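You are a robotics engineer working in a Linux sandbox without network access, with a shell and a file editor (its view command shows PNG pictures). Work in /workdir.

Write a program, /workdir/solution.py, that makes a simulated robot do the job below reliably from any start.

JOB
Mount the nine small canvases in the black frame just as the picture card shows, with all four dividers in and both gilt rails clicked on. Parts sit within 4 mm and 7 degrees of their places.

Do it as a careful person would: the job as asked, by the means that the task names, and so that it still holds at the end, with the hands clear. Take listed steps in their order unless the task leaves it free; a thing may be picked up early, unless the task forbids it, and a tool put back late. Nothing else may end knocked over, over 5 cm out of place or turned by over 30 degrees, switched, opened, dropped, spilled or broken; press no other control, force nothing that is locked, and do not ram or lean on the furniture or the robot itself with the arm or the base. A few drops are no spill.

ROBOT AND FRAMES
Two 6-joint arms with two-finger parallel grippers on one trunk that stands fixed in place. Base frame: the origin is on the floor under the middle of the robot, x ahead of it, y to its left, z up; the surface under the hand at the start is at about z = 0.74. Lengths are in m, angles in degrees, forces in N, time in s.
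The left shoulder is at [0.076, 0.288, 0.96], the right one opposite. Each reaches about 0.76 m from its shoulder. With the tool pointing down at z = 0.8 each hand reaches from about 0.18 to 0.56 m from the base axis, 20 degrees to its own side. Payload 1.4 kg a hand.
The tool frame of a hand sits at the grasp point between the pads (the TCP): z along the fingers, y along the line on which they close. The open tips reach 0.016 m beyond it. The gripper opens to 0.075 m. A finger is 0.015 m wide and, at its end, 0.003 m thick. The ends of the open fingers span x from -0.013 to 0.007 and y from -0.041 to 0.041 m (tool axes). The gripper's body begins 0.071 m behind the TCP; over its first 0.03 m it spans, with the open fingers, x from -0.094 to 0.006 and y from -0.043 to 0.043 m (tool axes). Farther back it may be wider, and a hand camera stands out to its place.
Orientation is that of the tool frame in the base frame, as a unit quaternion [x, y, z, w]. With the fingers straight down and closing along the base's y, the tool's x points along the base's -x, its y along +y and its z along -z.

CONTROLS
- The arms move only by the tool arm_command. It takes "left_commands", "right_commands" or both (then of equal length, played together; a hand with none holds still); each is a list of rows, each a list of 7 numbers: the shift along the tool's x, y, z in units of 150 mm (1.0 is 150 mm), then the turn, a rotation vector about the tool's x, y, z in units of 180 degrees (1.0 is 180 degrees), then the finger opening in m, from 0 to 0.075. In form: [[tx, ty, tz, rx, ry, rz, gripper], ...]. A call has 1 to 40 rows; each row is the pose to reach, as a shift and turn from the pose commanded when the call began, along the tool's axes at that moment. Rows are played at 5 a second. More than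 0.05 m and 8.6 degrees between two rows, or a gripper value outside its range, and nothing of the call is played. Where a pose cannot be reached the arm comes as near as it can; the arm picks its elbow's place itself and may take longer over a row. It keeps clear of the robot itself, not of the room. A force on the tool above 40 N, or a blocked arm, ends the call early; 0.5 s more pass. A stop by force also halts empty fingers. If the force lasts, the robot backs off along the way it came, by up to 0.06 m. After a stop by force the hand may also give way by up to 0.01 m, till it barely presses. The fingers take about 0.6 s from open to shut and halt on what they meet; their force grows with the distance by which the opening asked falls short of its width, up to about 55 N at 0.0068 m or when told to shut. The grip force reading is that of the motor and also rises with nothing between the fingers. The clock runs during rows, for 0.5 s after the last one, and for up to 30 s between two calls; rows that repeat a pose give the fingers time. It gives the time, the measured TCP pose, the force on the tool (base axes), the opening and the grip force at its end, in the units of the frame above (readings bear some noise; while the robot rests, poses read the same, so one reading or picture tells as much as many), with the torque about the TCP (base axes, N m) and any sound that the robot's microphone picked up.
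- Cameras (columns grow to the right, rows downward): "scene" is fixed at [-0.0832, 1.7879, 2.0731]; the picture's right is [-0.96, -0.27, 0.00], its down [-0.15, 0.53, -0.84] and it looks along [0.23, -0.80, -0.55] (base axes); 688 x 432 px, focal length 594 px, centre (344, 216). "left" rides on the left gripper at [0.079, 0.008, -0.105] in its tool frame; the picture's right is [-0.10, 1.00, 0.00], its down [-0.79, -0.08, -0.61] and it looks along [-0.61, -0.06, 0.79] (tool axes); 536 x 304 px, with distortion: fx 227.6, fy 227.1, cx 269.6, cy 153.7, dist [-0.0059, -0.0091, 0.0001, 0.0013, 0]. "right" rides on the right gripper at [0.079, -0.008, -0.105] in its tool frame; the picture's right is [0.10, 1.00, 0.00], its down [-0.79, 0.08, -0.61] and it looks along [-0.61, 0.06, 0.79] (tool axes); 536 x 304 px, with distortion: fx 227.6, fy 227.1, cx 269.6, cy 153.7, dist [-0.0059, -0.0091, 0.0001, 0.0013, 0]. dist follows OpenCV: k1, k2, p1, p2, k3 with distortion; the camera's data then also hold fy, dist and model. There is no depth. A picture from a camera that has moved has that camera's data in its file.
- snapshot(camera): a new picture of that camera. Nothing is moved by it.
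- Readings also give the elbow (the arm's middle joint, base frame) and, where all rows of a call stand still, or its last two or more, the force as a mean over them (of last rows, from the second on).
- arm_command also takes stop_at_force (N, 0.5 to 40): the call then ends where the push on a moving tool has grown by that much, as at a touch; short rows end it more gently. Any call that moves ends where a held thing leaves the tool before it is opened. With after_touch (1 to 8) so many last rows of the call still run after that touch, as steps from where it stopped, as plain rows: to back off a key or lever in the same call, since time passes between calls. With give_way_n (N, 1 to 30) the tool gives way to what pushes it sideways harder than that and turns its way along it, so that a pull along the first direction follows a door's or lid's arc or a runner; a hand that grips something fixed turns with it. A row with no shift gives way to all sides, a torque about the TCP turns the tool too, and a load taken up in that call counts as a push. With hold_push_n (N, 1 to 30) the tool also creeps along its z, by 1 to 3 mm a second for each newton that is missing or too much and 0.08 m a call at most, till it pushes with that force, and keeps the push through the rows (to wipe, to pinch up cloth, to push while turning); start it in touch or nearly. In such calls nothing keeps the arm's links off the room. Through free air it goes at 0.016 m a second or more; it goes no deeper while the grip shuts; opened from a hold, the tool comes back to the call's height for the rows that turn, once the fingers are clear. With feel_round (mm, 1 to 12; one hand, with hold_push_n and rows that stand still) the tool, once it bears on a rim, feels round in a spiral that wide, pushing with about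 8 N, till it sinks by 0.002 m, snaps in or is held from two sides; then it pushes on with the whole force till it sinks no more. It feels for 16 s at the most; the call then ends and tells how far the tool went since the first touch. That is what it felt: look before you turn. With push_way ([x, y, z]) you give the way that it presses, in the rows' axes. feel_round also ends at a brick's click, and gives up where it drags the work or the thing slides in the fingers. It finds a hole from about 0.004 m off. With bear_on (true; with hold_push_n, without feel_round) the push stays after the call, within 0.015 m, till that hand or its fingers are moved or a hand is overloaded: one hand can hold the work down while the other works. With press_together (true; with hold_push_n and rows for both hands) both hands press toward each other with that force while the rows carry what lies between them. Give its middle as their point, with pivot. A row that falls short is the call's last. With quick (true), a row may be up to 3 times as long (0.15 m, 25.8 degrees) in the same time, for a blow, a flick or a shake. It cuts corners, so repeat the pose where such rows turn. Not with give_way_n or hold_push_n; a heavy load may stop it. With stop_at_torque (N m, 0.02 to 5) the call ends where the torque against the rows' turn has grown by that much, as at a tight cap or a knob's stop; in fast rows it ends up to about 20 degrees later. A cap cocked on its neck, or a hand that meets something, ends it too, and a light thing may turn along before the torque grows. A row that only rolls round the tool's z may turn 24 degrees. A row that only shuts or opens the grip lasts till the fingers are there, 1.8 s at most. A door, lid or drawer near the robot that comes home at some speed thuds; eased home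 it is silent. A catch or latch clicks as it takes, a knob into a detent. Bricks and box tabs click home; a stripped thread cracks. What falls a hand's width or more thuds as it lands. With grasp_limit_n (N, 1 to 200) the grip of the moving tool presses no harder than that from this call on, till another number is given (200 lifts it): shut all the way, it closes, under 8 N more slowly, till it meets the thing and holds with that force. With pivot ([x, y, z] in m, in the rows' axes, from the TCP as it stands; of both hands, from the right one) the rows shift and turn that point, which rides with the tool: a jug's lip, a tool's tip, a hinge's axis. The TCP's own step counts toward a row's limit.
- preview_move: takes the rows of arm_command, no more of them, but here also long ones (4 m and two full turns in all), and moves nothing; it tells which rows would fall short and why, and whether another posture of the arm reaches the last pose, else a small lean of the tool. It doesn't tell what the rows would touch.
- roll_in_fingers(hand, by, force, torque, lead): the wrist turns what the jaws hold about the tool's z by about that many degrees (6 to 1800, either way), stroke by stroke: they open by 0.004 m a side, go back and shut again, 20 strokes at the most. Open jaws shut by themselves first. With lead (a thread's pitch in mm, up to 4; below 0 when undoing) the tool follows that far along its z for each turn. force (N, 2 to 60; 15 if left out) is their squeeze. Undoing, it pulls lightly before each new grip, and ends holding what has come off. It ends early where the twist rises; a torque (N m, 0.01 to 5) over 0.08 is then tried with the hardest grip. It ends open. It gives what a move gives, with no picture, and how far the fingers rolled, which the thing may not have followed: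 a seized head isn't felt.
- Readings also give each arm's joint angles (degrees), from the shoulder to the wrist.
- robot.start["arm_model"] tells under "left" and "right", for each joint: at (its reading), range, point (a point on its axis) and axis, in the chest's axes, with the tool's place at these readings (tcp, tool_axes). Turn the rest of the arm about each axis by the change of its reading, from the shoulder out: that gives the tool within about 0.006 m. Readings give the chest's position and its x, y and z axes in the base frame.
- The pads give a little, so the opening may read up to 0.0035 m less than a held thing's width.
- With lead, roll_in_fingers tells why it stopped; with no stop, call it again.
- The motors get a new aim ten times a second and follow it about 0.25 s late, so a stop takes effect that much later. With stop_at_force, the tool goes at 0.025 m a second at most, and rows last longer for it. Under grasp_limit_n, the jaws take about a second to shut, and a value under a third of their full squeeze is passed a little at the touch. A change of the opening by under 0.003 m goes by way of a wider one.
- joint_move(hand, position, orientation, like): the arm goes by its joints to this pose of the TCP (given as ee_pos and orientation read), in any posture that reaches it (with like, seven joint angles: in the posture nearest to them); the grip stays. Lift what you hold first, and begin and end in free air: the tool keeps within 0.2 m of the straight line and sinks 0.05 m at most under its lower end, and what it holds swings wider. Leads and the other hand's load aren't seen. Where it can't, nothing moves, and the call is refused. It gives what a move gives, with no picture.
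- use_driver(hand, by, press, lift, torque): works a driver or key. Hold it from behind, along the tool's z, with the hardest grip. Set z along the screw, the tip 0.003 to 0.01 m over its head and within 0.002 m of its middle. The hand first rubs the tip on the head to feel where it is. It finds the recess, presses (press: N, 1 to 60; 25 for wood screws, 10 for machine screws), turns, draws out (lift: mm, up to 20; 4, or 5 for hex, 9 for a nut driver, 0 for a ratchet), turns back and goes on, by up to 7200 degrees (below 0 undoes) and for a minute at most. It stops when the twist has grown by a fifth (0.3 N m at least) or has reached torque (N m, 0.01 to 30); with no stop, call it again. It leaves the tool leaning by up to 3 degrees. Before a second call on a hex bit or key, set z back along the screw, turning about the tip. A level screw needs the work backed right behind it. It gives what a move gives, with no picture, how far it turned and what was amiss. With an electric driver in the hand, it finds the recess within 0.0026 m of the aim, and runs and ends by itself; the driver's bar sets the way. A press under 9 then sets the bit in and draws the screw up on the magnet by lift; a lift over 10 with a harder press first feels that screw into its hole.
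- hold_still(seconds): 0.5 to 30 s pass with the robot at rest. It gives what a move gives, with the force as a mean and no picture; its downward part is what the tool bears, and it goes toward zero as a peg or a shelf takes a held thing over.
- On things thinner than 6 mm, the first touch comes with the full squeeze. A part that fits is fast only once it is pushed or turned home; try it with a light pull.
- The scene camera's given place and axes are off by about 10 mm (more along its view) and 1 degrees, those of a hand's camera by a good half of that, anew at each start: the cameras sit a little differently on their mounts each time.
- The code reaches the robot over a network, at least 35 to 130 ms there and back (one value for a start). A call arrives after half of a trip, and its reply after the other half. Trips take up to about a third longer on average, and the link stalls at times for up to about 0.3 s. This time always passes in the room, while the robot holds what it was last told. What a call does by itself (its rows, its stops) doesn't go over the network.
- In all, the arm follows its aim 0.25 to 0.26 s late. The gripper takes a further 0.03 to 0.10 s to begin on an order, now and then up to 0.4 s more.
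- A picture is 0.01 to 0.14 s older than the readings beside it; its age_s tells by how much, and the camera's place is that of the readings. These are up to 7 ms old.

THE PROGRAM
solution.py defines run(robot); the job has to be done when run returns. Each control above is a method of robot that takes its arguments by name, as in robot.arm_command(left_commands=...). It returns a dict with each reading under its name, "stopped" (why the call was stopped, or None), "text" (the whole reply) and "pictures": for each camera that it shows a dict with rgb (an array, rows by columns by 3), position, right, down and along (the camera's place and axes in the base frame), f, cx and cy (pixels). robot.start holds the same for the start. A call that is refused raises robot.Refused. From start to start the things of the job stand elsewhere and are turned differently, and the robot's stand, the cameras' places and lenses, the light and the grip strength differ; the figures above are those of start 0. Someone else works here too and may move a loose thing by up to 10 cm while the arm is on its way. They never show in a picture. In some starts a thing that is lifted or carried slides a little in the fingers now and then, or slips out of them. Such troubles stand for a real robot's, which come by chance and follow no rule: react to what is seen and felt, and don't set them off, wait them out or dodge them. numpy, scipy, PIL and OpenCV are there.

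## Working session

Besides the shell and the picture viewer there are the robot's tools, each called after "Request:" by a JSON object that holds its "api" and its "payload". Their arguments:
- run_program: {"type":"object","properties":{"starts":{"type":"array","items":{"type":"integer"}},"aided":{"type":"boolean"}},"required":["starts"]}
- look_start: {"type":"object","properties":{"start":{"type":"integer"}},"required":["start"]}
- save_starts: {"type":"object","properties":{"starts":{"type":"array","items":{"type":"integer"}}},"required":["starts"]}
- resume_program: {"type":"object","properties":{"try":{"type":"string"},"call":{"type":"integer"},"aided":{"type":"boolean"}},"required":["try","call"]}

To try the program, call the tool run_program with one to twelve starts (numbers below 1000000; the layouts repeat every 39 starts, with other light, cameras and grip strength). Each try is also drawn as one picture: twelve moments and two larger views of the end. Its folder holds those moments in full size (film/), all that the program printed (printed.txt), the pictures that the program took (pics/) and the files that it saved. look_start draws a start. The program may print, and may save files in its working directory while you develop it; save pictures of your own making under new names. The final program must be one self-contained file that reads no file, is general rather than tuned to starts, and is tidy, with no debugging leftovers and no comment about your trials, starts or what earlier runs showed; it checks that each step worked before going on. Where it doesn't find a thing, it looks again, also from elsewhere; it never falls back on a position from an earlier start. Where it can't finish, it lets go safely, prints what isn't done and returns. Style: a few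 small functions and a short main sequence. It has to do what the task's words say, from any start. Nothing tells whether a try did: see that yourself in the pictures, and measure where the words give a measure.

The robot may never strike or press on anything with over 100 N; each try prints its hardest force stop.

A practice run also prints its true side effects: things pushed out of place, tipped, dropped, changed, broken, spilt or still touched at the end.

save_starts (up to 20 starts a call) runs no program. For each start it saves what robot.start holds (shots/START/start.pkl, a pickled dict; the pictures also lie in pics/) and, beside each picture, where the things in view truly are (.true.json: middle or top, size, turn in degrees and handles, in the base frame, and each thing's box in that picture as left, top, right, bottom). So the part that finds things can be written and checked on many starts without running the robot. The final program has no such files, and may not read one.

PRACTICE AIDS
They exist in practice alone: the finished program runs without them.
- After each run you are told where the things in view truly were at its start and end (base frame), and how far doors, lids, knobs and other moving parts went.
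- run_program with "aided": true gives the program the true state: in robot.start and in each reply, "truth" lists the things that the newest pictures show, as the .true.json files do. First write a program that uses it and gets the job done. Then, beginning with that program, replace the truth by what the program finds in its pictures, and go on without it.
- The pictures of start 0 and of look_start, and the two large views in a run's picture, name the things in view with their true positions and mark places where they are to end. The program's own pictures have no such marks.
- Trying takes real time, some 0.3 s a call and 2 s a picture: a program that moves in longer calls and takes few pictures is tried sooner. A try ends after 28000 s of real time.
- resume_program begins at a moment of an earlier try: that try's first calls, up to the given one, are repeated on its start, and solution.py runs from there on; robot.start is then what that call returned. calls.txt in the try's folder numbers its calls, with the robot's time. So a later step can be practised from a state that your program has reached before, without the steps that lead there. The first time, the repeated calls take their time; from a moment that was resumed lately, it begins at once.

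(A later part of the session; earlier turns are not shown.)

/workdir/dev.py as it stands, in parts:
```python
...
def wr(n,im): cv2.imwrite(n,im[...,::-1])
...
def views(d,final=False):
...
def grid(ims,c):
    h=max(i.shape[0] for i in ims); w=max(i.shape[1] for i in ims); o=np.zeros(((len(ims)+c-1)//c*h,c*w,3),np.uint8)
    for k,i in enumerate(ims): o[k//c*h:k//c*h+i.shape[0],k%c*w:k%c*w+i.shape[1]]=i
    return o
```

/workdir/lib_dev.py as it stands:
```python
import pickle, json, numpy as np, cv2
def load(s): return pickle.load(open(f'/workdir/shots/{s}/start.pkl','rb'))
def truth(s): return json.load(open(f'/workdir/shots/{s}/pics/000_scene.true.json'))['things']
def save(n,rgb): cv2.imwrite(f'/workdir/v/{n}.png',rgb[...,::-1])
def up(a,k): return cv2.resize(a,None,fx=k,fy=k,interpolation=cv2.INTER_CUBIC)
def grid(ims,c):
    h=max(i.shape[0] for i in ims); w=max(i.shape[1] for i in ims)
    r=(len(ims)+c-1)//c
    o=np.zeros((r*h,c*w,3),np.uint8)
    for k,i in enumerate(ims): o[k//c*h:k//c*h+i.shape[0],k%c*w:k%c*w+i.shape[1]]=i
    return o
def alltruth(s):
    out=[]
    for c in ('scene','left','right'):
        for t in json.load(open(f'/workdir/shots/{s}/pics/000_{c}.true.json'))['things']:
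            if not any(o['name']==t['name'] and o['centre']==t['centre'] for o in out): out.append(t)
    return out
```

```bash
cd /workdir; ls; wc -l src/* dev.py exp.py solution.py lib_dev.py; cat src/10_base.py src/20_shapes.py
```

```text
V.pkl
__pycache__
dev.py
edges.py
exp.py
exp_div.py
exp_ins.py
geo.py
kin.py
lib_dev.py
pics
runs
shots
solution.py
src
start0
t1.py
t2.py
t3.py
t4.py
t5.py
t6.py
t7.py
t8.py
v
  123 src/10_base.py
   68 src/20_shapes.py
  125 src/30_view.py
  149 src/40_arm.py
   44 dev.py
   84 exp.py
   22 solution.py
   17 lib_dev.py
  632 total
"""Mounts nine canvases, four dividers and two gilt rails in the black frame.

The hand cameras find every part by fitting a box model to its edges. Each part is lined up
with its place by sight while it is held, set down, and looked at again before the next one.
"""
import itertools

import cv2
import numpy as np
from scipy.optimize import least_squares
from scipy.spatial.transform import Rotation

BENCH = 0.74


class Trouble(Exception):
    """A step did not work."""


# ---------------------------------------------------------------- poses (4 x 4, metres, degrees)

def pose(rotation=np.eye(3), at=(0, 0, 0)):
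    result = np.eye(4)
    result[:3, :3], result[:3, 3] = rotation, at
    return result


def shift(x, y, z):
    return pose(at=(x, y, z))


def turn(x, y, z):
    return pose(cv2.Rodrigues(np.radians([float(x), y, z]))[0])


def flat(x, y, z, yaw):
    return shift(x, y, z) @ turn(0, 0, yaw)


def inverse(T):
    return pose(T[:3, :3].T, -T[:3, :3].T @ T[:3, 3])


def apply(T, points):
    return points @ T[:3, :3].T + T[:3, 3]


def to_vector(T):
    return np.r_[T[:3, 3], Rotation.from_matrix(T[:3, :3]).as_rotvec(degrees=True)]


def from_vector(v):
    return shift(*v[:3]) @ turn(*v[3:])


def yaw_of(T):
    return np.degrees(np.arctan2(T[1, 0] - T[0, 1], T[0, 0] + T[1, 1]))


def tilt_of(T):
    return np.degrees(np.arccos(np.clip(T[2, 2], -1, 1)))


def levelled(T, z):
    return flat(T[0, 3], T[1, 3], z, yaw_of(T))


def distance(A, B):
    return np.linalg.norm(A[:2, 3] - B[:2, 3])


def unit(v):
    return v / (np.linalg.norm(v, axis=-1, keepdims=True) + 1e-12)


def hand_at(x, y, z, yaw=0.0, lean=0.0):
    """The fingers point down and lean forward, the camera is behind them; yaw 0 faces ahead."""
    return flat(x, y, z, yaw) @ turn(0, 180 - lean, 0)


# ---------------------------------------------------------------- arm kinematics

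SHOULDER_OUT, UPPER_ARM, FOREARM, WRIST = 0.02, 0.264, (0.245, 0.06), 0.074
TCP_FROM_WRIST = (0.044, 0.0, 0.1663)
LIMITS = np.array([[-120, 120], [-80, 112], [20, 170], [-82, 83], [-80, 80], [-112, 112]])


def forward(base, q):
    """The TCP's pose at the joint angles q: swing, shoulder, elbow, pitch, side, roll."""
    return (flat(*base, q[0]) @ shift(SHOULDER_OUT, 0, 0) @ turn(0, q[1], 0)
            @ shift(0, 0, UPPER_ARM) @ turn(0, q[2] - 90, 0) @ shift(FOREARM[0], 0, FOREARM[1])
            @ turn(0, q[3] - 90, 0) @ shift(0, 0, -WRIST) @ turn(q[4], 0, 0) @ turn(0, 0, q[5])
            @ turn(0, 180, 0) @ shift(*TCP_FROM_WRIST))


def joints(base, T):
    """The joint angles for a pose or a stack of poses; the elbow reads -90 beyond reach."""
    x_axis, z_axis = T[..., :3, 0], T[..., :3, 2]
    wrist = T[..., :3, 3] - T[..., :3, :3] @ TCP_FROM_WRIST - base
    swing = np.arctan2(wrist[..., 1], wrist[..., 0])
    c, s = np.cos(swing), np.sin(swing)
    side = np.arcsin(np.clip(c * z_axis[..., 1] - s * z_axis[..., 0], -1, 1))
    lean = np.arctan2(c * z_axis[..., 0] + s * z_axis[..., 1], -z_axis[..., 2])
    ahead = np.stack([c * np.cos(lean), s * np.cos(lean), np.sin(lean)], -1)
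    roll = np.arctan2(-np.sum(x_axis * np.cross(ahead, z_axis), -1), -np.sum(x_axis * ahead, -1))
    out = np.hypot(wrist[..., 0], wrist[..., 1]) - SHOULDER_OUT - WRIST * np.sin(lean)
    up = wrist[..., 2] + WRIST * np.cos(lean)
    length = np.hypot(*FOREARM)
    cosine = (out ** 2 + up ** 2 - UPPER_ARM ** 2 - length ** 2) / (2 * UPPER_ARM * length)
    bend = np.arccos(np.clip(cosine, -1, 1))
    shoulder = np.arctan2(out, up) - np.arctan2(length * np.sin(bend),
                                                UPPER_ARM + length * np.cos(bend))
    elbow = np.where(cosine > 1, -np.pi / 2, bend + np.arctan2(FOREARM[1], FOREARM[0]))
    pitch = np.pi - lean - shoulder - elbow
    return np.degrees(np.stack([swing, shoulder, elbow, pitch, side, roll], -1))


def margin(base, T, offsets):
    """Degrees that are left to the nearest joint limit; below zero out of reach."""
    q = joints(base, T) - offsets
    return np.minimum(q - LIMITS[:, 0], LIMITS[:, 1] - q).min(-1)




# ---------------------------------------------------------------- the things, as boxes

class Shape:
    """A body of boxes (x0, x1, y0, y1, z0, z1 in mm, colour), with points along its edges."""

    def __init__(self, boxes, step=0.004):
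        self.boxes = np.array([np.sort(np.reshape(b[:6], (3, 2))).T for b in boxes]) / 1000
        self.colours = np.array([b[6] for b in boxes], float)
        self.half = self.boxes[:, 1, :2].max(0)
        self.height = self.boxes[:, 1, 2].max()
        points, axes = [], []
        for (low, high), axis, u, v in itertools.product(self.boxes, range(3), (0, 1), (0, 1)):
            count = int((high - low)[axis] / step + 0.5)
            points += [low + np.roll([(k + 0.5) / count, u, v], axis) * (high - low)
                       for k in range(count)]
            axes += [axis] * count
        points, axes, eye = np.array(points), np.array(axes), np.eye(3)
        filled = 0
        for u, v in itertools.product((-2e-5, 2e-5), repeat=2):
            near = (points + u * eye[(axes + 1) % 3] + v * eye[(axes + 2) % 3])[:, None]
            filled += ((near > self.boxes[:, 0]) & (near < self.boxes[:, 1])).all(2).any(1)
        self.points, self.tangents = points[filled % 2 == 1], eye[axes[filled % 2 == 1]]

    def hit(self, origin, rays):
        """Where each ray first meets the body (as a multiple of the ray) and the colour there."""
        slopes = (1 / np.where(np.abs(rays) < 1e-9, 1e-9, rays)).astype(np.float32)[:, None]
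        boxes = (self.boxes - origin).astype(np.float32)
        first, second = boxes[:, 0] * slopes, boxes[:, 1] * slopes
        entries = np.minimum(first, second)
        enter, leave = entries.max(2), np.maximum(first, second).min(2)
        reach = np.where((enter <= leave) & (enter > 0), enter, np.inf)
        rows, box = np.arange(len(rays)), reach.argmin(1)
        colour = self.colours[box]
        shade = np.where(colour.max(1) < 70, 0.25, 0.55)
        light = np.where(entries[rows, box].argmax(1) == 2, 1, shade)
        return reach[rows, box], colour * light[:, None]


BENCH_GREY, BLACK, BACKING, WOOD = (130, 132, 135), (50, 50, 54), (90, 90, 94), (120, 75, 30)
GREY, WHITE, GOLD = (145, 145, 150), (205, 203, 192), (190, 155, 45)


def between_notches(end, width):
    return (-end, -33 - width / 2), (-33 + width / 2, 33 - width / 2), (33 + width / 2, end)


def frame_boxes():
    boxes = [(-92.5, 92.5, -92.5, 92.5, 0, 6, BACKING), (-35.3, 35.3, -118.3, -103.8, 16, 16.3, GOLD)]
    for s in (1, -1):
        boxes += [(-122, 122, s * 99.5, s * 122, 0, 16, BLACK),
                  (s * 105.5, s * 122, -99.5, 99.5, 0, 16, BLACK),
                  (-105.5, 105.5, s * 92.5, s * 99.5, 0, 6, BLACK),
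                  (s * 92.5, s * 105.5, -92.5, 92.5, 0, 11, BLACK)]
        boxes += [(a, b, s * 92.5, s * 99.5, 6, 16, BLACK) for a, b in between_notches(105.5, 15)]
        boxes += [(s * 92.5, s * 105.5, a, b, 11, 16, BLACK) for a, b in between_notches(92.5, 15)]
    return boxes


FRAME = Shape(frame_boxes())
SHORT = Shape([(-7, 7, -98, 98, 0, 5, GREY)]
              + [(-7, 7, a, b, 5, 10, GREY) for a, b in between_notches(98, 16)], 0.002)
LONG = Shape([(-7, 7, -104, 104, 5, 10, WHITE)]
             + [(-7, 7, a, b, 0, 5, WHITE) for a, b in between_notches(91.5, 16)], 0.002)
RAIL = Shape([(-9, 9, -100, 100, 0, 14, GOLD)], 0.002)
REST = Shape([(-85, 85, -70, 70, 0, 4, WOOD), (-85, 85, 60, 70, 4, 12, WOOD),
              (-85, 85, -70, -60, 4, 12, WOOD)])
```

```bash
cd /workdir; cat src/30_view.py src/40_arm.py
```

```text
# ---------------------------------------------------------------- pictures

FINGER_OUTLINE = np.array([(-50.2, 2.3, -35.9), (-7.3, -0.2, 12.4), (4.9, 0.5, 15.9), (6.4, 2.6, 14),
                           (6.1, 7.6, -12.4), (6.4, 23, -50.2), (11.7, 19.8, -60.9)]) / 1000
FINGER_ROOT = np.array([(6, 0, -60), (-60, 0, -60), (6, 0, 15)]) / 1000


def sample(image, pixels):
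    flat_pixels = pixels.astype(np.float32).reshape(len(pixels), -1, 2)
    values = cv2.remap(image, flat_pixels, None, cv2.INTER_LINEAR, borderMode=cv2.BORDER_REPLICATE)
    return values.reshape(pixels.shape[:-1] + image.shape[2:])


def find_edges(image, pixels, normals, contrast, search):
    """The offset along each normal to the best step of the given colour, and its strength."""
    steps = np.arange(-search - 1.5, search + 1.6, 0.5)
    line = pixels[:, None] + steps[None, :, None] * normals[:, None]
    along = normals[:, None, ::-1] * [1, -1]
    profile = np.mean([sample(image, line + a * along) for a in (-1.5, 0, 1.5)], 0)
    profile = np.einsum('nsc,nc->ns', profile, unit(contrast))
    slope, steps = profile[:, 4:] - profile[:, :-4], steps[3:-3]
    before, here, after = slope[:, :-2], slope[:, 1:-1], slope[:, 2:]
    strength = np.where((here >= before) & (here > after), np.maximum(here, 0), 0)
    best = (np.sqrt(strength) * np.exp(-0.5 * (steps / search) ** 2)).argmax(1)
    a, b, c, strength = (v[np.arange(len(best)), best] for v in (before, here, after, strength))
    return steps[best] + 0.25 * (a - c) / np.minimum(a - 2 * b + c, -1e-6) * (strength > 0), strength


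class View:
    """A hand camera's picture, with the camera's pose in the base frame."""

    def __init__(self, picture, hand, mount, gap):
        self.picture, self.hand, self.camera, self.gap = picture, hand, hand @ mount, gap
        self.rgb = picture['rgb'].astype(np.float32)
        self.sharp, self.soft = (cv2.GaussianBlur(self.rgb, (0, 0), s) for s in (0.7, 1.3))
        hidden = np.zeros(self.rgb.shape[:2], np.uint8)
        hidden[228:, 60:-60] = 1
        for side in (1, -1):
            finger = (np.r_[FINGER_OUTLINE, FINGER_ROOT] + [0, gap / 2, 0]) * [1, side, 1]
            cv2.fillConvexPoly(hidden, cv2.convexHull(np.int32(self.pixels(apply(hand, finger)))), 1)
        self.clear = 1 - cv2.dilate(hidden, np.ones((9, 9), np.uint8))
        self.clear[:3], self.clear[-3:], self.clear[:, :3], self.clear[:, -3:] = 0, 0, 0, 0

    def project(self, points):
        """Pixels of points in the camera's own frame; those behind it land far outside."""
        lens = self.picture
        k1, k2, p1, p2 = lens['dist'][:4]
        ahead = points[..., 2] > 0.02
        x, y = (np.where(ahead, points[..., k] / np.maximum(points[..., 2], 0.02), 9) for k in (0, 1))
        r2 = np.minimum(x * x + y * y, 3)
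        k = 1 + k1 * r2 + k2 * r2 * r2
        return np.stack([(x * k + 2 * p1 * x * y + p2 * (r2 + 2 * x * x)) * lens['f'] + lens['cx'],
                         (y * k + 2 * p2 * x * y + p1 * (r2 + 2 * y * y)) * lens['fy'] + lens['cy']], -1)

    def pixels(self, points):
        return self.project(apply(inverse(self.camera), points))

    def shows(self, pixels):
        return sample(self.clear, pixels) > 0

    def on_plane(self, pixels, z):
        """The points at height z that are seen at these pixels."""
        lens = self.picture
        matrix = np.array([[lens['f'], 0, lens['cx']], [0, lens['fy'], lens['cy']], [0, 0, 1]])
        rays = cv2.undistortPoints(np.reshape(pixels, (-1, 1, 2)).astype(float), matrix,
                                   np.array(lens['dist'], float))[:, 0]
        rays = np.c_[rays, np.ones(len(rays))] @ self.camera[:3, :3].T
        return self.camera[:3, 3] + rays * (z - self.camera[2, 3]) / np.minimum(rays[:, 2:], -1e-3)

    def cast(self, scene, rays):
        """Depth and colour that the bodies of a scene, (shape, pose), give along camera rays."""
        depth, colour = np.full(len(rays), np.inf), np.tile(np.array(BENCH_GREY, float), (len(rays), 1))
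        for shape, T in scene:
            camera = inverse(T) @ self.camera
            reach, surface = shape.hit(camera[:3, 3], rays @ camera[:3, :3].T)
            nearer = reach < depth
            depth[nearer], colour[nearer] = reach[nearer], surface[nearer]
        return depth, colour

    def edges(self, shape, T, others):
        """The edge points that should show: points, their normals in the picture, the step."""
        scene, local = [(shape, T), *others], inverse(self.camera) @ T
        points = apply(local, shape.points)
        keep = np.flatnonzero(self.shows(self.project(points)))
        keep = keep[self.cast(scene, points[keep])[0] > 0.998]
        points = points[keep]
        along = unit(self.project(points + 1e-4 * shape.tangents[keep] @ local[:3, :3].T)
                     - self.project(points))
        normals = along[:, ::-1] * [1, -1]
        pixel = np.c_[normals, np.zeros(len(keep))] / self.picture['f']
        rays = np.concatenate([points / points[:, 2:] + s * pixel for s in (-2, -0.3, 0.3, 2)])
        a, b, c, d = self.cast(scene, rays)[1].reshape(4, -1, 3)
        step = np.linalg.norm(c - b, axis=1)
        clean = (step > 20) & (np.linalg.norm([a - b, d - c], axis=2).max(0) < 0.35 * step)
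        return shape.points[keep[clean]], normals[clean], (c - b)[clean]

    def fit(self, shape, guess, spread, others=(), searches=(12, 8, 5, 3, 2), start=None):
        """Moves a shape onto its edges in the picture. The spread (m, degrees, own axes) tells
        how far the guess may be off. Gives the pose and the share of edge points that agree."""
        T = guess if start is None else start
        prior = np.diag(np.r_[spread[:3], np.radians(spread[3:])] ** -2.0)
        for search in searches:
            points, normals, contrast = self.edges(shape, T, others)
            if len(points) < 12:
                return T, 0.0
            pixels = self.pixels(apply(T, points))
            offsets, strength = find_edges(self.sharp if search < 8 else self.soft,
                                           pixels, normals, contrast, search)
            found, trust = pixels + offsets[:, None] * normals, np.minimum(strength / 25, 1) ** 2
            for round_ in range(5):
                local = inverse(self.camera) @ T
                seen = apply(local, points)
                error = np.sum((found - self.project(seen)) * normals, 1)
                pull = np.c_[normals, -np.sum(normals * seen[:, :2], 1) / seen[:, 2]]
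                pull = self.picture['f'] * pull / seen[:, 2:] @ local[:3, :3]
                jacobian = np.c_[pull, np.cross(points, pull)]
                scale = max(search / (2 + round_), 0.5)
                weighted = jacobian.T * trust / (1 + (error / scale) ** 2) ** 2 / scale ** 2
                back = to_vector(inverse(T) @ guess)
                step = np.linalg.solve(weighted @ jacobian + prior,
                                       weighted @ error + prior @ np.r_[back[:3], np.radians(back[3:])])
                T = T @ from_vector(np.r_[step[:3], np.degrees(step[3:])])
        return T, float(np.mean(trust * (np.abs(error) < 1)))


# ---------------------------------------------------------------- one arm

OPEN, TIP = 0.075, 0.016
STIFFNESS = np.array([80, 80, 80, 40, 10, 10])


def stirred(rows, first, last, period=3):
    """The rows with small level circles laid over them, which free the joints from friction."""
    phases = 2 * np.pi * np.arange(len(rows)) / period
    return [shift(radius * np.cos(phase), radius * np.sin(phase), 0) @ T
            for T, radius, phase in zip(rows, np.linspace(first, last, len(rows)), phases)]


class Arm:
    """Moves one hand in true coordinates: the motors' readings corrected by joint offsets."""

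    def __init__(self, robot, name, side):
        self.robot, self.name, self.side = robot, name, side
        self.base = np.array([0.06, 0.3 * side, 0.96])
        self.offsets = np.zeros(6)
        self.note(robot.start)
        self.aim, self.opening = self.reading, self.gap
        lens = robot.start['pictures'][name]
        axes = Rotation.from_matrix(np.c_[lens['right'], lens['down'], lens['along']]).as_matrix()
        self.mount = inverse(self.reading) @ pose(axes, lens['position'])

    def note(self, reply):
        self.reply = reply
        self.reading = pose(Rotation.from_quat(reply[self.name + '_orientation']).as_matrix(),
                            reply[self.name + '_ee_pos'])
        self.gap = reply[self.name + '_finger_gap']

    def corrected(self, T, sign=1):
        return forward(self.base, joints(self.base, T) + sign * self.offsets)

    @property
    def hand(self):
        return self.corrected(self.reading)

    @property
    def goal(self):
        return self.corrected(self.aim)

    def reaches(self, T):
        return margin(self.base, T, self.offsets)

    def look(self):
        picture = self.robot.snapshot(camera=self.name)['pictures'][self.name]
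        return View(picture, self.hand, self.mount, self.gap)

    def play(self, poses, **options):
        """Plays true poses, one a row; tells whether they ran to the end."""
        if self.reaches(np.array(poses)).min() < -3:
            raise Trouble(f'the {self.name} arm does not reach there')
        aims = [self.corrected(T, -1) for T in poses]
        for first in range(0, len(aims), 40):
            part = aims[first:first + 40]
            rows = [[*(to_vector(inverse(self.aim) @ T) / np.repeat([0.15, 180], 3)), self.opening]
                    for T in part]
            self.note(self.robot.arm_command(**{self.name + '_commands': rows}, **options))
            self.aim = self.reading if self.reply['stopped'] else part[-1]
            if self.reply['stopped']:
                return False
        return True

    def polar(self, T):
        x, y, z = T[:3, 3] - self.base
        swing = np.degrees(np.arctan2(y, x))
        upright = turn(0, 0, -swing) @ T @ turn(0, 180, 0)
        return np.r_[np.hypot(x, y), swing, z,
                     Rotation.from_matrix(upright[:3, :3]).as_euler('ZYX', degrees=True)]

    def path(self, *stops, step=0.025, start=None):
        """Rows through the given poses, swinging round the shoulder between them."""
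        rows, last = [], self.goal if start is None else start
        for stop in stops:
            a, b = self.polar(last), self.polar(stop)
            length = np.linalg.norm([b[0] - a[0], np.radians(b[1] - a[1]) * max(a[0], b[0]), b[2] - a[2]])
            angle = np.linalg.norm(b[3:] - a[3:] + [b[1] - a[1], 0, 0])
            count = int(max(length / step, angle / 7)) + 1
            for r, swing, z, yaw, lean, side in np.linspace(a, b, count + 1)[1:]:
                rows.append(flat(*self.base, swing) @ flat(r, 0, z, yaw) @ turn(0, lean, 0)
                            @ turn(side, 0, 0) @ turn(0, 180, 0))
            last = stop
        return rows

    def move(self, *stops, step=0.025, settle=0.0):
        rows = self.path(*stops, step=step)
        rows += stirred([stops[-1]] * 18, settle, 0) if settle else []
        if not self.play(rows + [stops[-1]] * 2):
            raise Trouble(f"the {self.name} arm was stopped: {self.reply['stopped']}")

    def pressed(self, T):
        """The shift of the aim for each newton that the soft arm is to press straight down."""
        q = joints(self.base, T)
        jacobian = np.array([forward(self.base, q + np.degrees(e))[:3, 3] - T[:3, 3]
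                             for e in 1e-4 * np.eye(6)]).T / 1e-4
        return -(jacobian / STIFFNESS) @ jacobian[2]

    def fingers(self, opening, **options):
        self.opening = float(np.clip(opening, 0, OPEN))
        self.play([self.goal] * 4, **options)

    def find_mount(self):
        """Finds where the camera truly sits from the outline of the open fingers."""
        view = self.look()
        shares = [(k, (j + 0.5) / n) for k, n in enumerate((14, 3, 2, 14, 12, 6)) for j in range(n)]
        points = np.array([FINGER_OUTLINE[k] * (1 - s) + FINGER_OUTLINE[k + 1] * s for k, s in shares])
        along = unit(np.array([FINGER_OUTLINE[k + 1] - FINGER_OUTLINE[k] for k, _ in shares]))
        points = points + [0, self.gap / 2, 0]
        points, along = np.r_[points, points * [1, -1, 1]], np.r_[along, along * [-1, 1, -1]]

        def outline(offset, points=points):
            return view.project(apply(inverse(self.mount), points - offset))

        normals = unit(outline(0, points + 1e-4 * along) - outline(0))[:, ::-1] * [1, -1]
        brightness = np.log(view.soft.mean(2) + 10)
        grid = np.array(list(itertools.product(np.arange(-0.018, 0.019, 0.0015), repeat=3)))
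        pixels = outline(grid[:, None])
        steps = sample(brightness, pixels + 2 * normals) - sample(brightness, pixels - 2 * normals)
        offset = grid[np.clip(steps, -0.6, 0.6).mean(1).argmax()]
        for search in (4, 2, 2):
            found, strength = find_edges(view.sharp, outline(offset), normals,
                                         np.ones_like(points), search)
            found, trust = outline(offset) + found[:, None] * normals, np.minimum(strength / 40, 1)
            offset = least_squares(lambda o: trust * np.sum((found - outline(o)) * normals, 1),
                                   offset, loss='cauchy', f_scale=0.5, x_scale=0.001).x
        self.mount = shift(*offset) @ self.mount

    def calibrate(self, sightings, frame):
        """Solves joint offsets and camera mount from (reading, frame in the camera) pairs."""
        spread = np.array([1.5, 1.5, 2, 3, 2, 4, 1, 1, 90] + [0.0005] * 3 + [0.4] * 3)
        angles = [joints(self.base, reading) for reading, _ in sightings]

        def mount(x):
            return shift(0, 0, TIP) @ from_vector(x[9:]) @ shift(0, 0, -TIP) @ self.mount

        def errors(scaled):
            x = scaled * spread
            misses = [to_vector(inverse(forward(self.base, q + x[:6])) @ frame @ flat(x[6], x[7], 0, x[8])
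                                @ inverse(mount(x) @ seen)) for q, (_, seen) in zip(angles, sightings)]
            return np.r_[np.ravel(misses / np.repeat([0.001, 0.25], 3)), scaled]

        result = least_squares(errors, np.zeros(15), loss='soft_l1')
        x = result.x * spread
        self.offsets, self.mount = x[:6], mount(x)
        return frame @ flat(x[6], x[7], 0, x[8]), np.sqrt(np.mean(result.fun[:-15] ** 2))
```

```bash
cd /workdir; cat dev.py exp.py solution.py lib_dev.py
```

```text
# dev harness: loads the sources, adds logging
import glob,pickle,time,os,sys,json
for _f in sorted(glob.glob('/workdir/src/[0-9]*.py')): exec(compile(open(_f).read(),_f,'exec'))
np.set_printoptions(suppress=True,linewidth=200,precision=2)
def mm(T): v=to_vector(T); return np.r_[v[:3]*1000,v[3:]].round(2)
def say(*a):
    with open('log.txt','a') as f: print(*a,file=f)
def draw(view,items,K=2,gam=0.6):
    im=cv2.resize((255*(view.rgb/255.)**gam).astype(np.uint8),None,fx=K,fy=K,interpolation=cv2.INTER_CUBIC)
    for i,(s,T) in enumerate(items):
        P,n,c=view.edges(s,T,items[:i]+items[i+1:])
        if len(P)==0: continue
        uv=view.pixels(apply(T,P)); off,st=find_edges(view.sharp,uv,n,c,2)
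        for u,o,w in zip(uv,off,st):
            cv2.circle(im,tuple(np.round(((u+.5)*K-.5)*8).astype(int)),6,(0,255,0) if abs(o)<1 and w>10 else (255,0,0),-1,cv2.LINE_AA,3)
    return im
def wr(n,im): cv2.imwrite(n,im[...,::-1])
def things(arm):
    return arm.robot.snapshot(camera=arm.name)['truth']
def tpose(t): return flat(t['centre'][0],t['centre'][1],t['foot_top_z'][0],t['yaw'])
_VIEWS=[]; TAG=['']
def _look(self):
    r=self.robot.snapshot(camera=self.name); p=r['pictures'][self.name]
    with open('views.pkl','ab') as f: pickle.dump(dict(n=len(_VIEWS),arm=self.name,p={k:v for k,v in p.items() if k!='rgb'},reading=self.reading,offsets=self.offsets,mount=self.mount,gap=self.gap,truth=r.get('truth'),tag=TAG[0],time=self.reply['time_s']),f)
    _VIEWS.append(1); v=View(p,self.hand,self.mount,self.gap); v.n=len(_VIEWS)-1; v.truth=r.get('truth'); return v
Arm.look=_look
def views(d,final=False):
    out=[]; fs=[f for f in sorted(glob.glob(d+'/pics/*.png'),key=lambda f:int(f.split('/')[-1].split('_')[0])) if '/000_' not in f]
    with open(d+'/views.pkl','rb') as f:
        while True:
            try: out.append(pickle.load(f))
            except EOFError: break
    last={m['arm']:m for m in out}
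    for m,f in zip(out,fs):
        m['file']=f
        if final: m['offsets'],m['mount']=last[m['arm']]['offsets'],last[m['arm']]['mount']
    return out
def mkview(m):
    base=np.array([.06,.3 if m['arm']=='left' else -.3,.96])
    v=View(dict(m['p'],rgb=cv2.imread(m['file'])[...,::-1].copy()),forward(base,joints(base,m['reading'])+m['offsets']),m['mount'],m['gap']); v.n=m['n']; v.truth=m['truth']; return v
def grid(ims,c):
    h=max(i.shape[0] for i in ims); w=max(i.shape[1] for i in ims); o=np.zeros(((len(ims)+c-1)//c*h,c*w,3),np.uint8)
    for k,i in enumerate(ims): o[k//c*h:k//c*h+i.shape[0],k%c*w:k%c*w+i.shape[1]]=i
    return o
exec(open('/workdir/dev.py').read())
def viewpoint(point,yaw,lean,away,angle=24):
    hand=hand_at(0,0,0,yaw,lean); a=np.radians(angle)
    return shift(*(point-apply(hand,np.array([.079-away*np.sin(a),0,-.105+away*np.cos(a)]))))@hand
def near(arm,T):
    for k in range(40):
        d=(T[:3,3]-arm.base)*[1,1,0]; r=np.linalg.norm(d)
        if arm.reaches(T)>=8 and r>.2: break
        T=shift(*(unit(d)*.01*np.sign(.33-r)))@T
    return T
def calib(arm,F):
    TAG[0]='mount'; arm.find_mount(); arm.opening=0; S=[]; c=F[:3,3]; d=c-arm.base; rad=np.degrees(np.arctan2(d[1],d[0])); TAG[0]='calib'
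    for yaw,lean,away in ((0,0,.3),(-60,0,.25),(-25,22,.30),(0,28,.42),(0,10,.42),(0,22,.24),(60,0,.25),(0,0,.21)):
        arm.move(near(arm,viewpoint(c,rad+yaw,lean,away,28))); v=arm.look()
        if not S: G,q=max((v.fit(FRAME,F,[.03,.03,.03,8,8,8],searches=(25,20,16,10,6,4,3,2),start=F@turn(0,0,a)) for a in(-5,0,5)),key=lambda x:x[1])
        else: G,q=v.fit(FRAME,F,[.015,.015,.015,4,4,4],searches=(16,10,6,4,3,2))
        if q>.5:
            S.append((arm.reading,inverse(v.camera)@G)); m=arm.mount; F,e=arm.calibrate(S,F); m2=arm.mount; arm.mount=m
        say('calib',q,mm(inverse(F)@G),arm.offsets,e)
    arm.mount=m2
    return F
def grip(part,along,depth,height,back,lean):
    # hand pose in the part's frame; faces +y (back=0) or -y (180); fingers' lowest point depth below the top
    a=np.radians(lean); low=TIP*np.cos(a)+.006*abs(np.sin(a))
    return turn(0,0,90+back)@hand_at(-along-TIP*np.sin(a),0,height-depth+low,0,lean)
def where(t): return (t['name'],t['centre'],t['yaw'],t['tilt'])
def pick(arm,shape,P,G,width,others=()):
    arm.opening=width+.018
    arm.move(shift(0,0,.07)@P@G,shift(0,0,.035)@P@G); v=arm.look()
    Q,q=v.fit(shape,P,[.008,.008,.004,.5,.5,3],others); say('pre',q,mm(inverse(P)@Q))
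    P=levelled(Q,Q[2,3]); arm.move(shift(0,0,.015)@P@G,P@G,step=.008,settle=.006)
    v=arm.look(); Q,q=v.fit(shape,P,[.003,.003,.002,.3,.3,2],others,searches=(6,4,2,2)); E=G@inverse(v.hand)@Q; say('at',q,mm(E))
    arm.fingers(0); E=E.copy(); e=to_vector(E); H=inverse(G)@from_vector([0,e[1],e[2],e[3],0,0])
    arm.move(shift(0,0,.035)@P@G,step=.01); v=arm.look(); Q,q=v.fit(shape,v.hand@H,[.001,.002,.0003,.3,.3,1],searches=(5,3,2,2)); say('lifted',q,mm(inverse(v.hand@H)@Q),arm.gap,tz(arm))
    return H
def tz(arm,name='divider'):
    p=arm.hand[:3,3]; t=min((t for t in things(arm) if name in t['name']),key=lambda t:np.linalg.norm(t['centre']-p)); return t['centre'],t['foot_top_z']
def measure(arm,shape,H,F,place,placed,tag):
    v=arm.look(); pl=[(s,F@T) for s,T in placed]
    G,q=v.fit(FRAME,F,[.004,.004,.003,1,1,1],[(shape,v.hand@H)]+pl)
    Q,q2=v.fit(shape,v.hand@H,[.001,.002,.0003,.3,.3,1],[(FRAME,G)]+[(s,G@T) for s,T in placed],searches=(5,3,2,2))
    E=inverse(G@place)@Q
    say(tag,'q %.2f %.2f'%(q,q2),'frame',mm(inverse(F)@G),'inhand',mm(inverse(v.hand@H)@Q),'ERR',mm(E),'F',arm.reply[arm.name+'_contact_force'],'lag',((arm.hand-arm.goal)[:3,3]*1000).round(1))
    wr('m%d_%s.png'%(time.time(),tag),draw(v,[(FRAME,G),(shape,Q)]+[(s,G@T) for s,T in placed]))
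    return G,inverse(v.hand)@Q,E

def lean_for(arm,mk,poses):
    for lean in range(0,45,5):
        if min(arm.reaches(shift(0,0,dz)@P@mk(lean)) for P in poses for dz in (0,.04))>14: return lean
    raise Trouble('no lean')

def snd(arm):
    t=[l for l in arm.reply['text'].split('\n') if not l.startswith(('left','right','time','chest'))]
    if t: say('   TEXT',t,[k for k in arm.reply if not k.startswith(('left','right','time','chest'))])
def put(arm,shape,H,F,place,placed,rim):
    tgt=lambda dz:F@shift(0,0,dz)@place@inverse(H)
    arm.move(tgt(.04)); F,H,E=measure(arm,shape,H,F,place,placed,'high')
    for k in range(3):
        arm.move(tgt(rim+.005),step=.01,settle=.007); F,H,E=measure(arm,shape,H,F,place,placed,'hover')
        if abs(E[0,3])<.0006 and abs(E[1,3])<.0008 and abs(yaw_of(E))<.25: break
    for k in range(3):
        arm.play(stirred([tgt(z) for z in np.linspace(rim+.003 if k==0 else -.005,-.005,21)],.004+.002*k,.003)+[tgt(-.005)]*2); snd(arm)
        F2,H2,E=measure(arm,shape,H,F,place,placed,'down')
        if E[2,3]<.0015: break
    return F,H
def check(arm,F,items):
    arm.opening=0; c=F[:3,3]; d=c-arm.base; rad=np.degrees(np.arctan2(d[1],d[0]))
    T=viewpoint(c,rad,5,.25,26)
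    for k in range(20):
        if arm.reaches(T)<8: T=shift(*(-unit(d*[1,1,0])*.01))@T
    arm.move(T); v=arm.look(); G,q=v.fit(FRAME,F,[.004,.004,.003,1,1,1],[(s,F@T) for s,T in items]); sc=[(FRAME,G)]+[(s,G@T) for s,T in items]
    for i,(s,T) in enumerate(items):
        Q,q=v.fit(s,G@T,[.003,.003,.003,2,1,1],sc[:i+1]+sc[i+2:],searches=(5,3,2,2)); say('  check',i,'%.2f'%q,mm(inverse(G@T)@Q))
    wr('check%d.png'%time.time(),draw(v,sc)); return G

def search(arm,T,H,rim,top,low,n,amp,per,stir=0):
    # T: seated part pose
    P=shift(0,0,rim)@T; give=arm.pressed(P@inverse(H)); rows=[]
    for k,(z,g) in enumerate(zip(np.linspace(top,low,n),np.ones(n))):
        w=np.array(amp)*np.sin(2*np.pi*k/np.array(per))*min(1,(n-1-k)/4)
        d=np.array([0,0,z]) if z>0 else give*z/give[2]
        rows.append(shift(*d)@P@flat(w[0]/1000,w[1]/1000,0,w[2])@inverse(H))
    arm.play(stirred(rows,stir,stir*.5) if stir else rows); snd(arm)
    return (arm.hand@H)[2,3]-T[2,3]
exec(open('/workdir/exp.py').read())
def run(robot):
    L,R=Arm(robot,'left',1),Arm(robot,'right',-1); tr=list(robot.start['truth'])
    for A,B in ((L,R),(R,L)):
        s=A.side; B.move(hand_at(.2,-.52*s,.98,-55*s))
        TAG[0]='first'; A.move(hand_at(.32,.06*s,.98,-15*s,-3)); tr=A.look().truth+tr
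        F=calib(A,tpose([t for t in tr if 'frame' in t['name']][0])); TAG[0]='survey'
        for x,y,z,yaw,lean in ((.25,.05,.97,-20,-10),(.42,.08,.95,-15,10),(.45,.27,.95,0,12),(.42,.47,.95,10,10),(.26,.45,.97,10,-10),(.26,.25,.97,0,-10)):
            A.move(hand_at(x,y*s,z,yaw*s,lean)); tr=A.look().truth+tr
        TAG[0]='card'
        for lean,z in ((30,.93),(42,.9)):
            A.move(near(A,hand_at(F[0,3]-.02,F[1,3]+.08*s,z,-10*s,lean))); A.look()
        TAG[0]='close'; seen=[]
        for t in tr:
            if not any(o['name']==t['name'] and np.linalg.norm(np.subtract(o['centre'],t['centre']))<.02 for o in seen): seen.append(t)
        for t in sorted(seen,key=lambda t:t['centre'][1]):
            c=np.array(t['centre'],float); d=c-A.base
            if s==1 and (t['name'] in('short divider','long divider','gilt rail')):
                A.opening=.05; A.move(near(A,viewpoint(c,(t['yaw']+180)%180-90,0,.22,30))); A.look()
            if s==-1 and 'canvas' in t['name']:
                A.move(near(A,viewpoint(c,np.degrees(np.arctan2(d[1],d[0])),np.clip((np.hypot(*d[:2])-.45)*120,0,28),.2,20))); A.look()
        A.move(shift(0,0,.05)@A.goal)
import pickle, json, numpy as np, cv2
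def load(s): return pickle.load(open(f'/workdir/shots/{s}/start.pkl','rb'))
def truth(s): return json.load(open(f'/workdir/shots/{s}/pics/000_scene.true.json'))['things']
def save(n,rgb): cv2.imwrite(f'/workdir/v/{n}.png',rgb[...,::-1])
def up(a,k): return cv2.resize(a,None,fx=k,fy=k,interpolation=cv2.INTER_CUBIC)
def grid(ims,c):
    h=max(i.shape[0] for i in ims); w=max(i.shape[1] for i in ims)
    r=(len(ims)+c-1)//c
    o=np.zeros((r*h,c*w,3),np.uint8)
    for k,i in enumerate(ims): o[k//c*h:k//c*h+i.shape[0],k%c*w:k%c*w+i.shape[1]]=i
    return o
def alltruth(s):
    out=[]
    for c in ('scene','left','right'):
        for t in json.load(open(f'/workdir/shots/{s}/pics/000_{c}.true.json'))['things']:
            if not any(o['name']==t['name'] and o['centre']==t['centre'] for o in out): out.append(t)
    return out
```

View /workdir/start0/pics/000_scene.png

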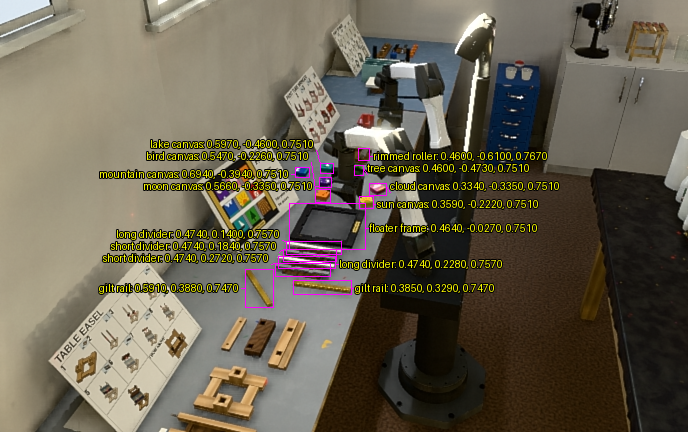

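```bash
cd /workdir; cat > t9.py <<'E'
exec(open('/workdir/dev.py').read())
V=views('runs/014_start8',True)
for m in V: print(m['n'],m['arm'],m['tag'],end=' | ')
ims=[cv2.imread(m['file'])[...,::-1] for m in V if m['tag'] in('first','survey','card')]
wr('v/s8.png',grid(ims[:9],3)); wr('v/s8b.png',grid(ims[9:18],3))
ims=[cv2.imread(m['file'])[...,::-1] for m in V if m['tag'] in('close',)]
wr('v/s8c.png',grid(ims,3))
E
python3 t9.py; cat runs/014_start8/log.txt
```

```text
0 left first | 1 left mount | 2 left calib | 3 left calib | 4 left calib | 5 left calib | 6 left calib | 7 left calib | 8 left calib | 9 left calib | 10 left survey | 11 left survey | 12 left survey | 13 left survey | 14 left survey | 15 left survey | 16 left card | 17 left card | 18 left close | 19 left close | 20 left close | 21 left close | 22 left close | 23 left close | 24 right first | 25 right mount | 26 right calib | 27 right calib | 28 right calib | 29 right calib | 30 right calib | 31 right calib | 32 right calib | 33 right calib | 34 right survey | 35 right survey | 36 right survey | 37 right survey | 38 right survey | 39 right survey | 40 right card | 41 right card | 42 right close | 43 right close | 44 right close | 45 right close | 46 right close | 47 right close | 48 right close | 49 right close | 50 right close | calib 0.7811560698117482 [10.07 10.31  3.43  1.51 -1.49  0.  ] [-0.    0.17  0.41  1.51  0.02  0.  ] 0.014990776834188802
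calib 0.9044856510179958 [ 4.77 -1.23 -0.27  0.15 -0.89  3.86] [ 0.    0.08  0.54  1.57  0.75 -3.94] 0.3460927759135343
calib 0.9310193832026205 [-0.12  1.85  0.81  0.38 -0.03  0.46] [ 0.   -0.01  0.69  1.57  0.76 -4.16] 0.342324607090138
calib 0.9166919337930026 [-0.22  1.58 -0.16  0.23 -0.1   0.4 ] [ 0.    0.26  0.31  1.85  0.71 -4.45] 0.43917420008637037
calib 0.8666660145478273 [ 0.37  0.53 -0.13 -0.01  0.48 -0.15] [-0.    0.18  0.4   1.75  0.8  -4.37] 0.5757310247623975
calib 0.9033385136348402 [-0.23 -1.96  0.53  0.15  0.22  0.06] [ 0.    0.23  0.32  1.85  0.81 -4.46] 0.6627573008856241
calib 0.907155934955491 [-0.31 -1.09 -0.45 -0.26  0.18  0.06] [-0.    0.19  0.35  1.92  0.83 -4.36] 0.6509491229207008
calib 0.9617983564309948 [-0.28 -0.83  0.12  0.34  0.31  0.02] [ 0.    0.16  0.38  1.92  0.8  -4.49] 0.6727581060886026
calib 0.8083535247564745 [ 7.09  5.11  3.65  1.06 -1.17 -0.04] [-0.    0.35  0.25 -0.57  1.51  0.04] 0.033350379578035654
calib 0.912733504986059 [-4.02  1.09 -1.03 -0.42  0.8   1.67] [ 0.   -0.15  1.11 -0.31  1.32 -1.82] 0.4881247463402185
calib 0.8380907331738495 [ 1.46 -1.47 -0.95 -0.09 -0.38  0.47] [ 0.    0.14  0.58  0.01  1.4  -2.48] 0.5981595354053733
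calib 0.9235150339068948 [ 2.21  1.92 -1.33  0.06  0.06 -0.67] [-0.    0.41  0.11  0.31  1.32 -2.08] 0.794726185254905
calib 0.8967803974349428 [ 1.82  1.1  -1.32 -0.21 -0.82 -0.04] [-0.    0.39  0.14  0.28  1.46 -2.11] 0.8835904645835931
calib 0.8879266012054802 [ 0.92  0.09 -0.31  0.07 -0.36 -0.19] [ 0.    0.41  0.09  0.4   1.36 -2.19] 0.8537794978524186
calib 0.8505406123749584 [-1.13  0.31 -0.25  0.3   0.26  0.33] [ 0.    0.36  0.15  0.38  0.98 -2.38] 0.8441288720771027
calib 0.8929745590692527 [ 1.93  0.52 -0.36  0.23 -0.73 -0.17] [ 0.    0.28  0.26  0.34  0.99 -2.42] 0.8107155296340116
```

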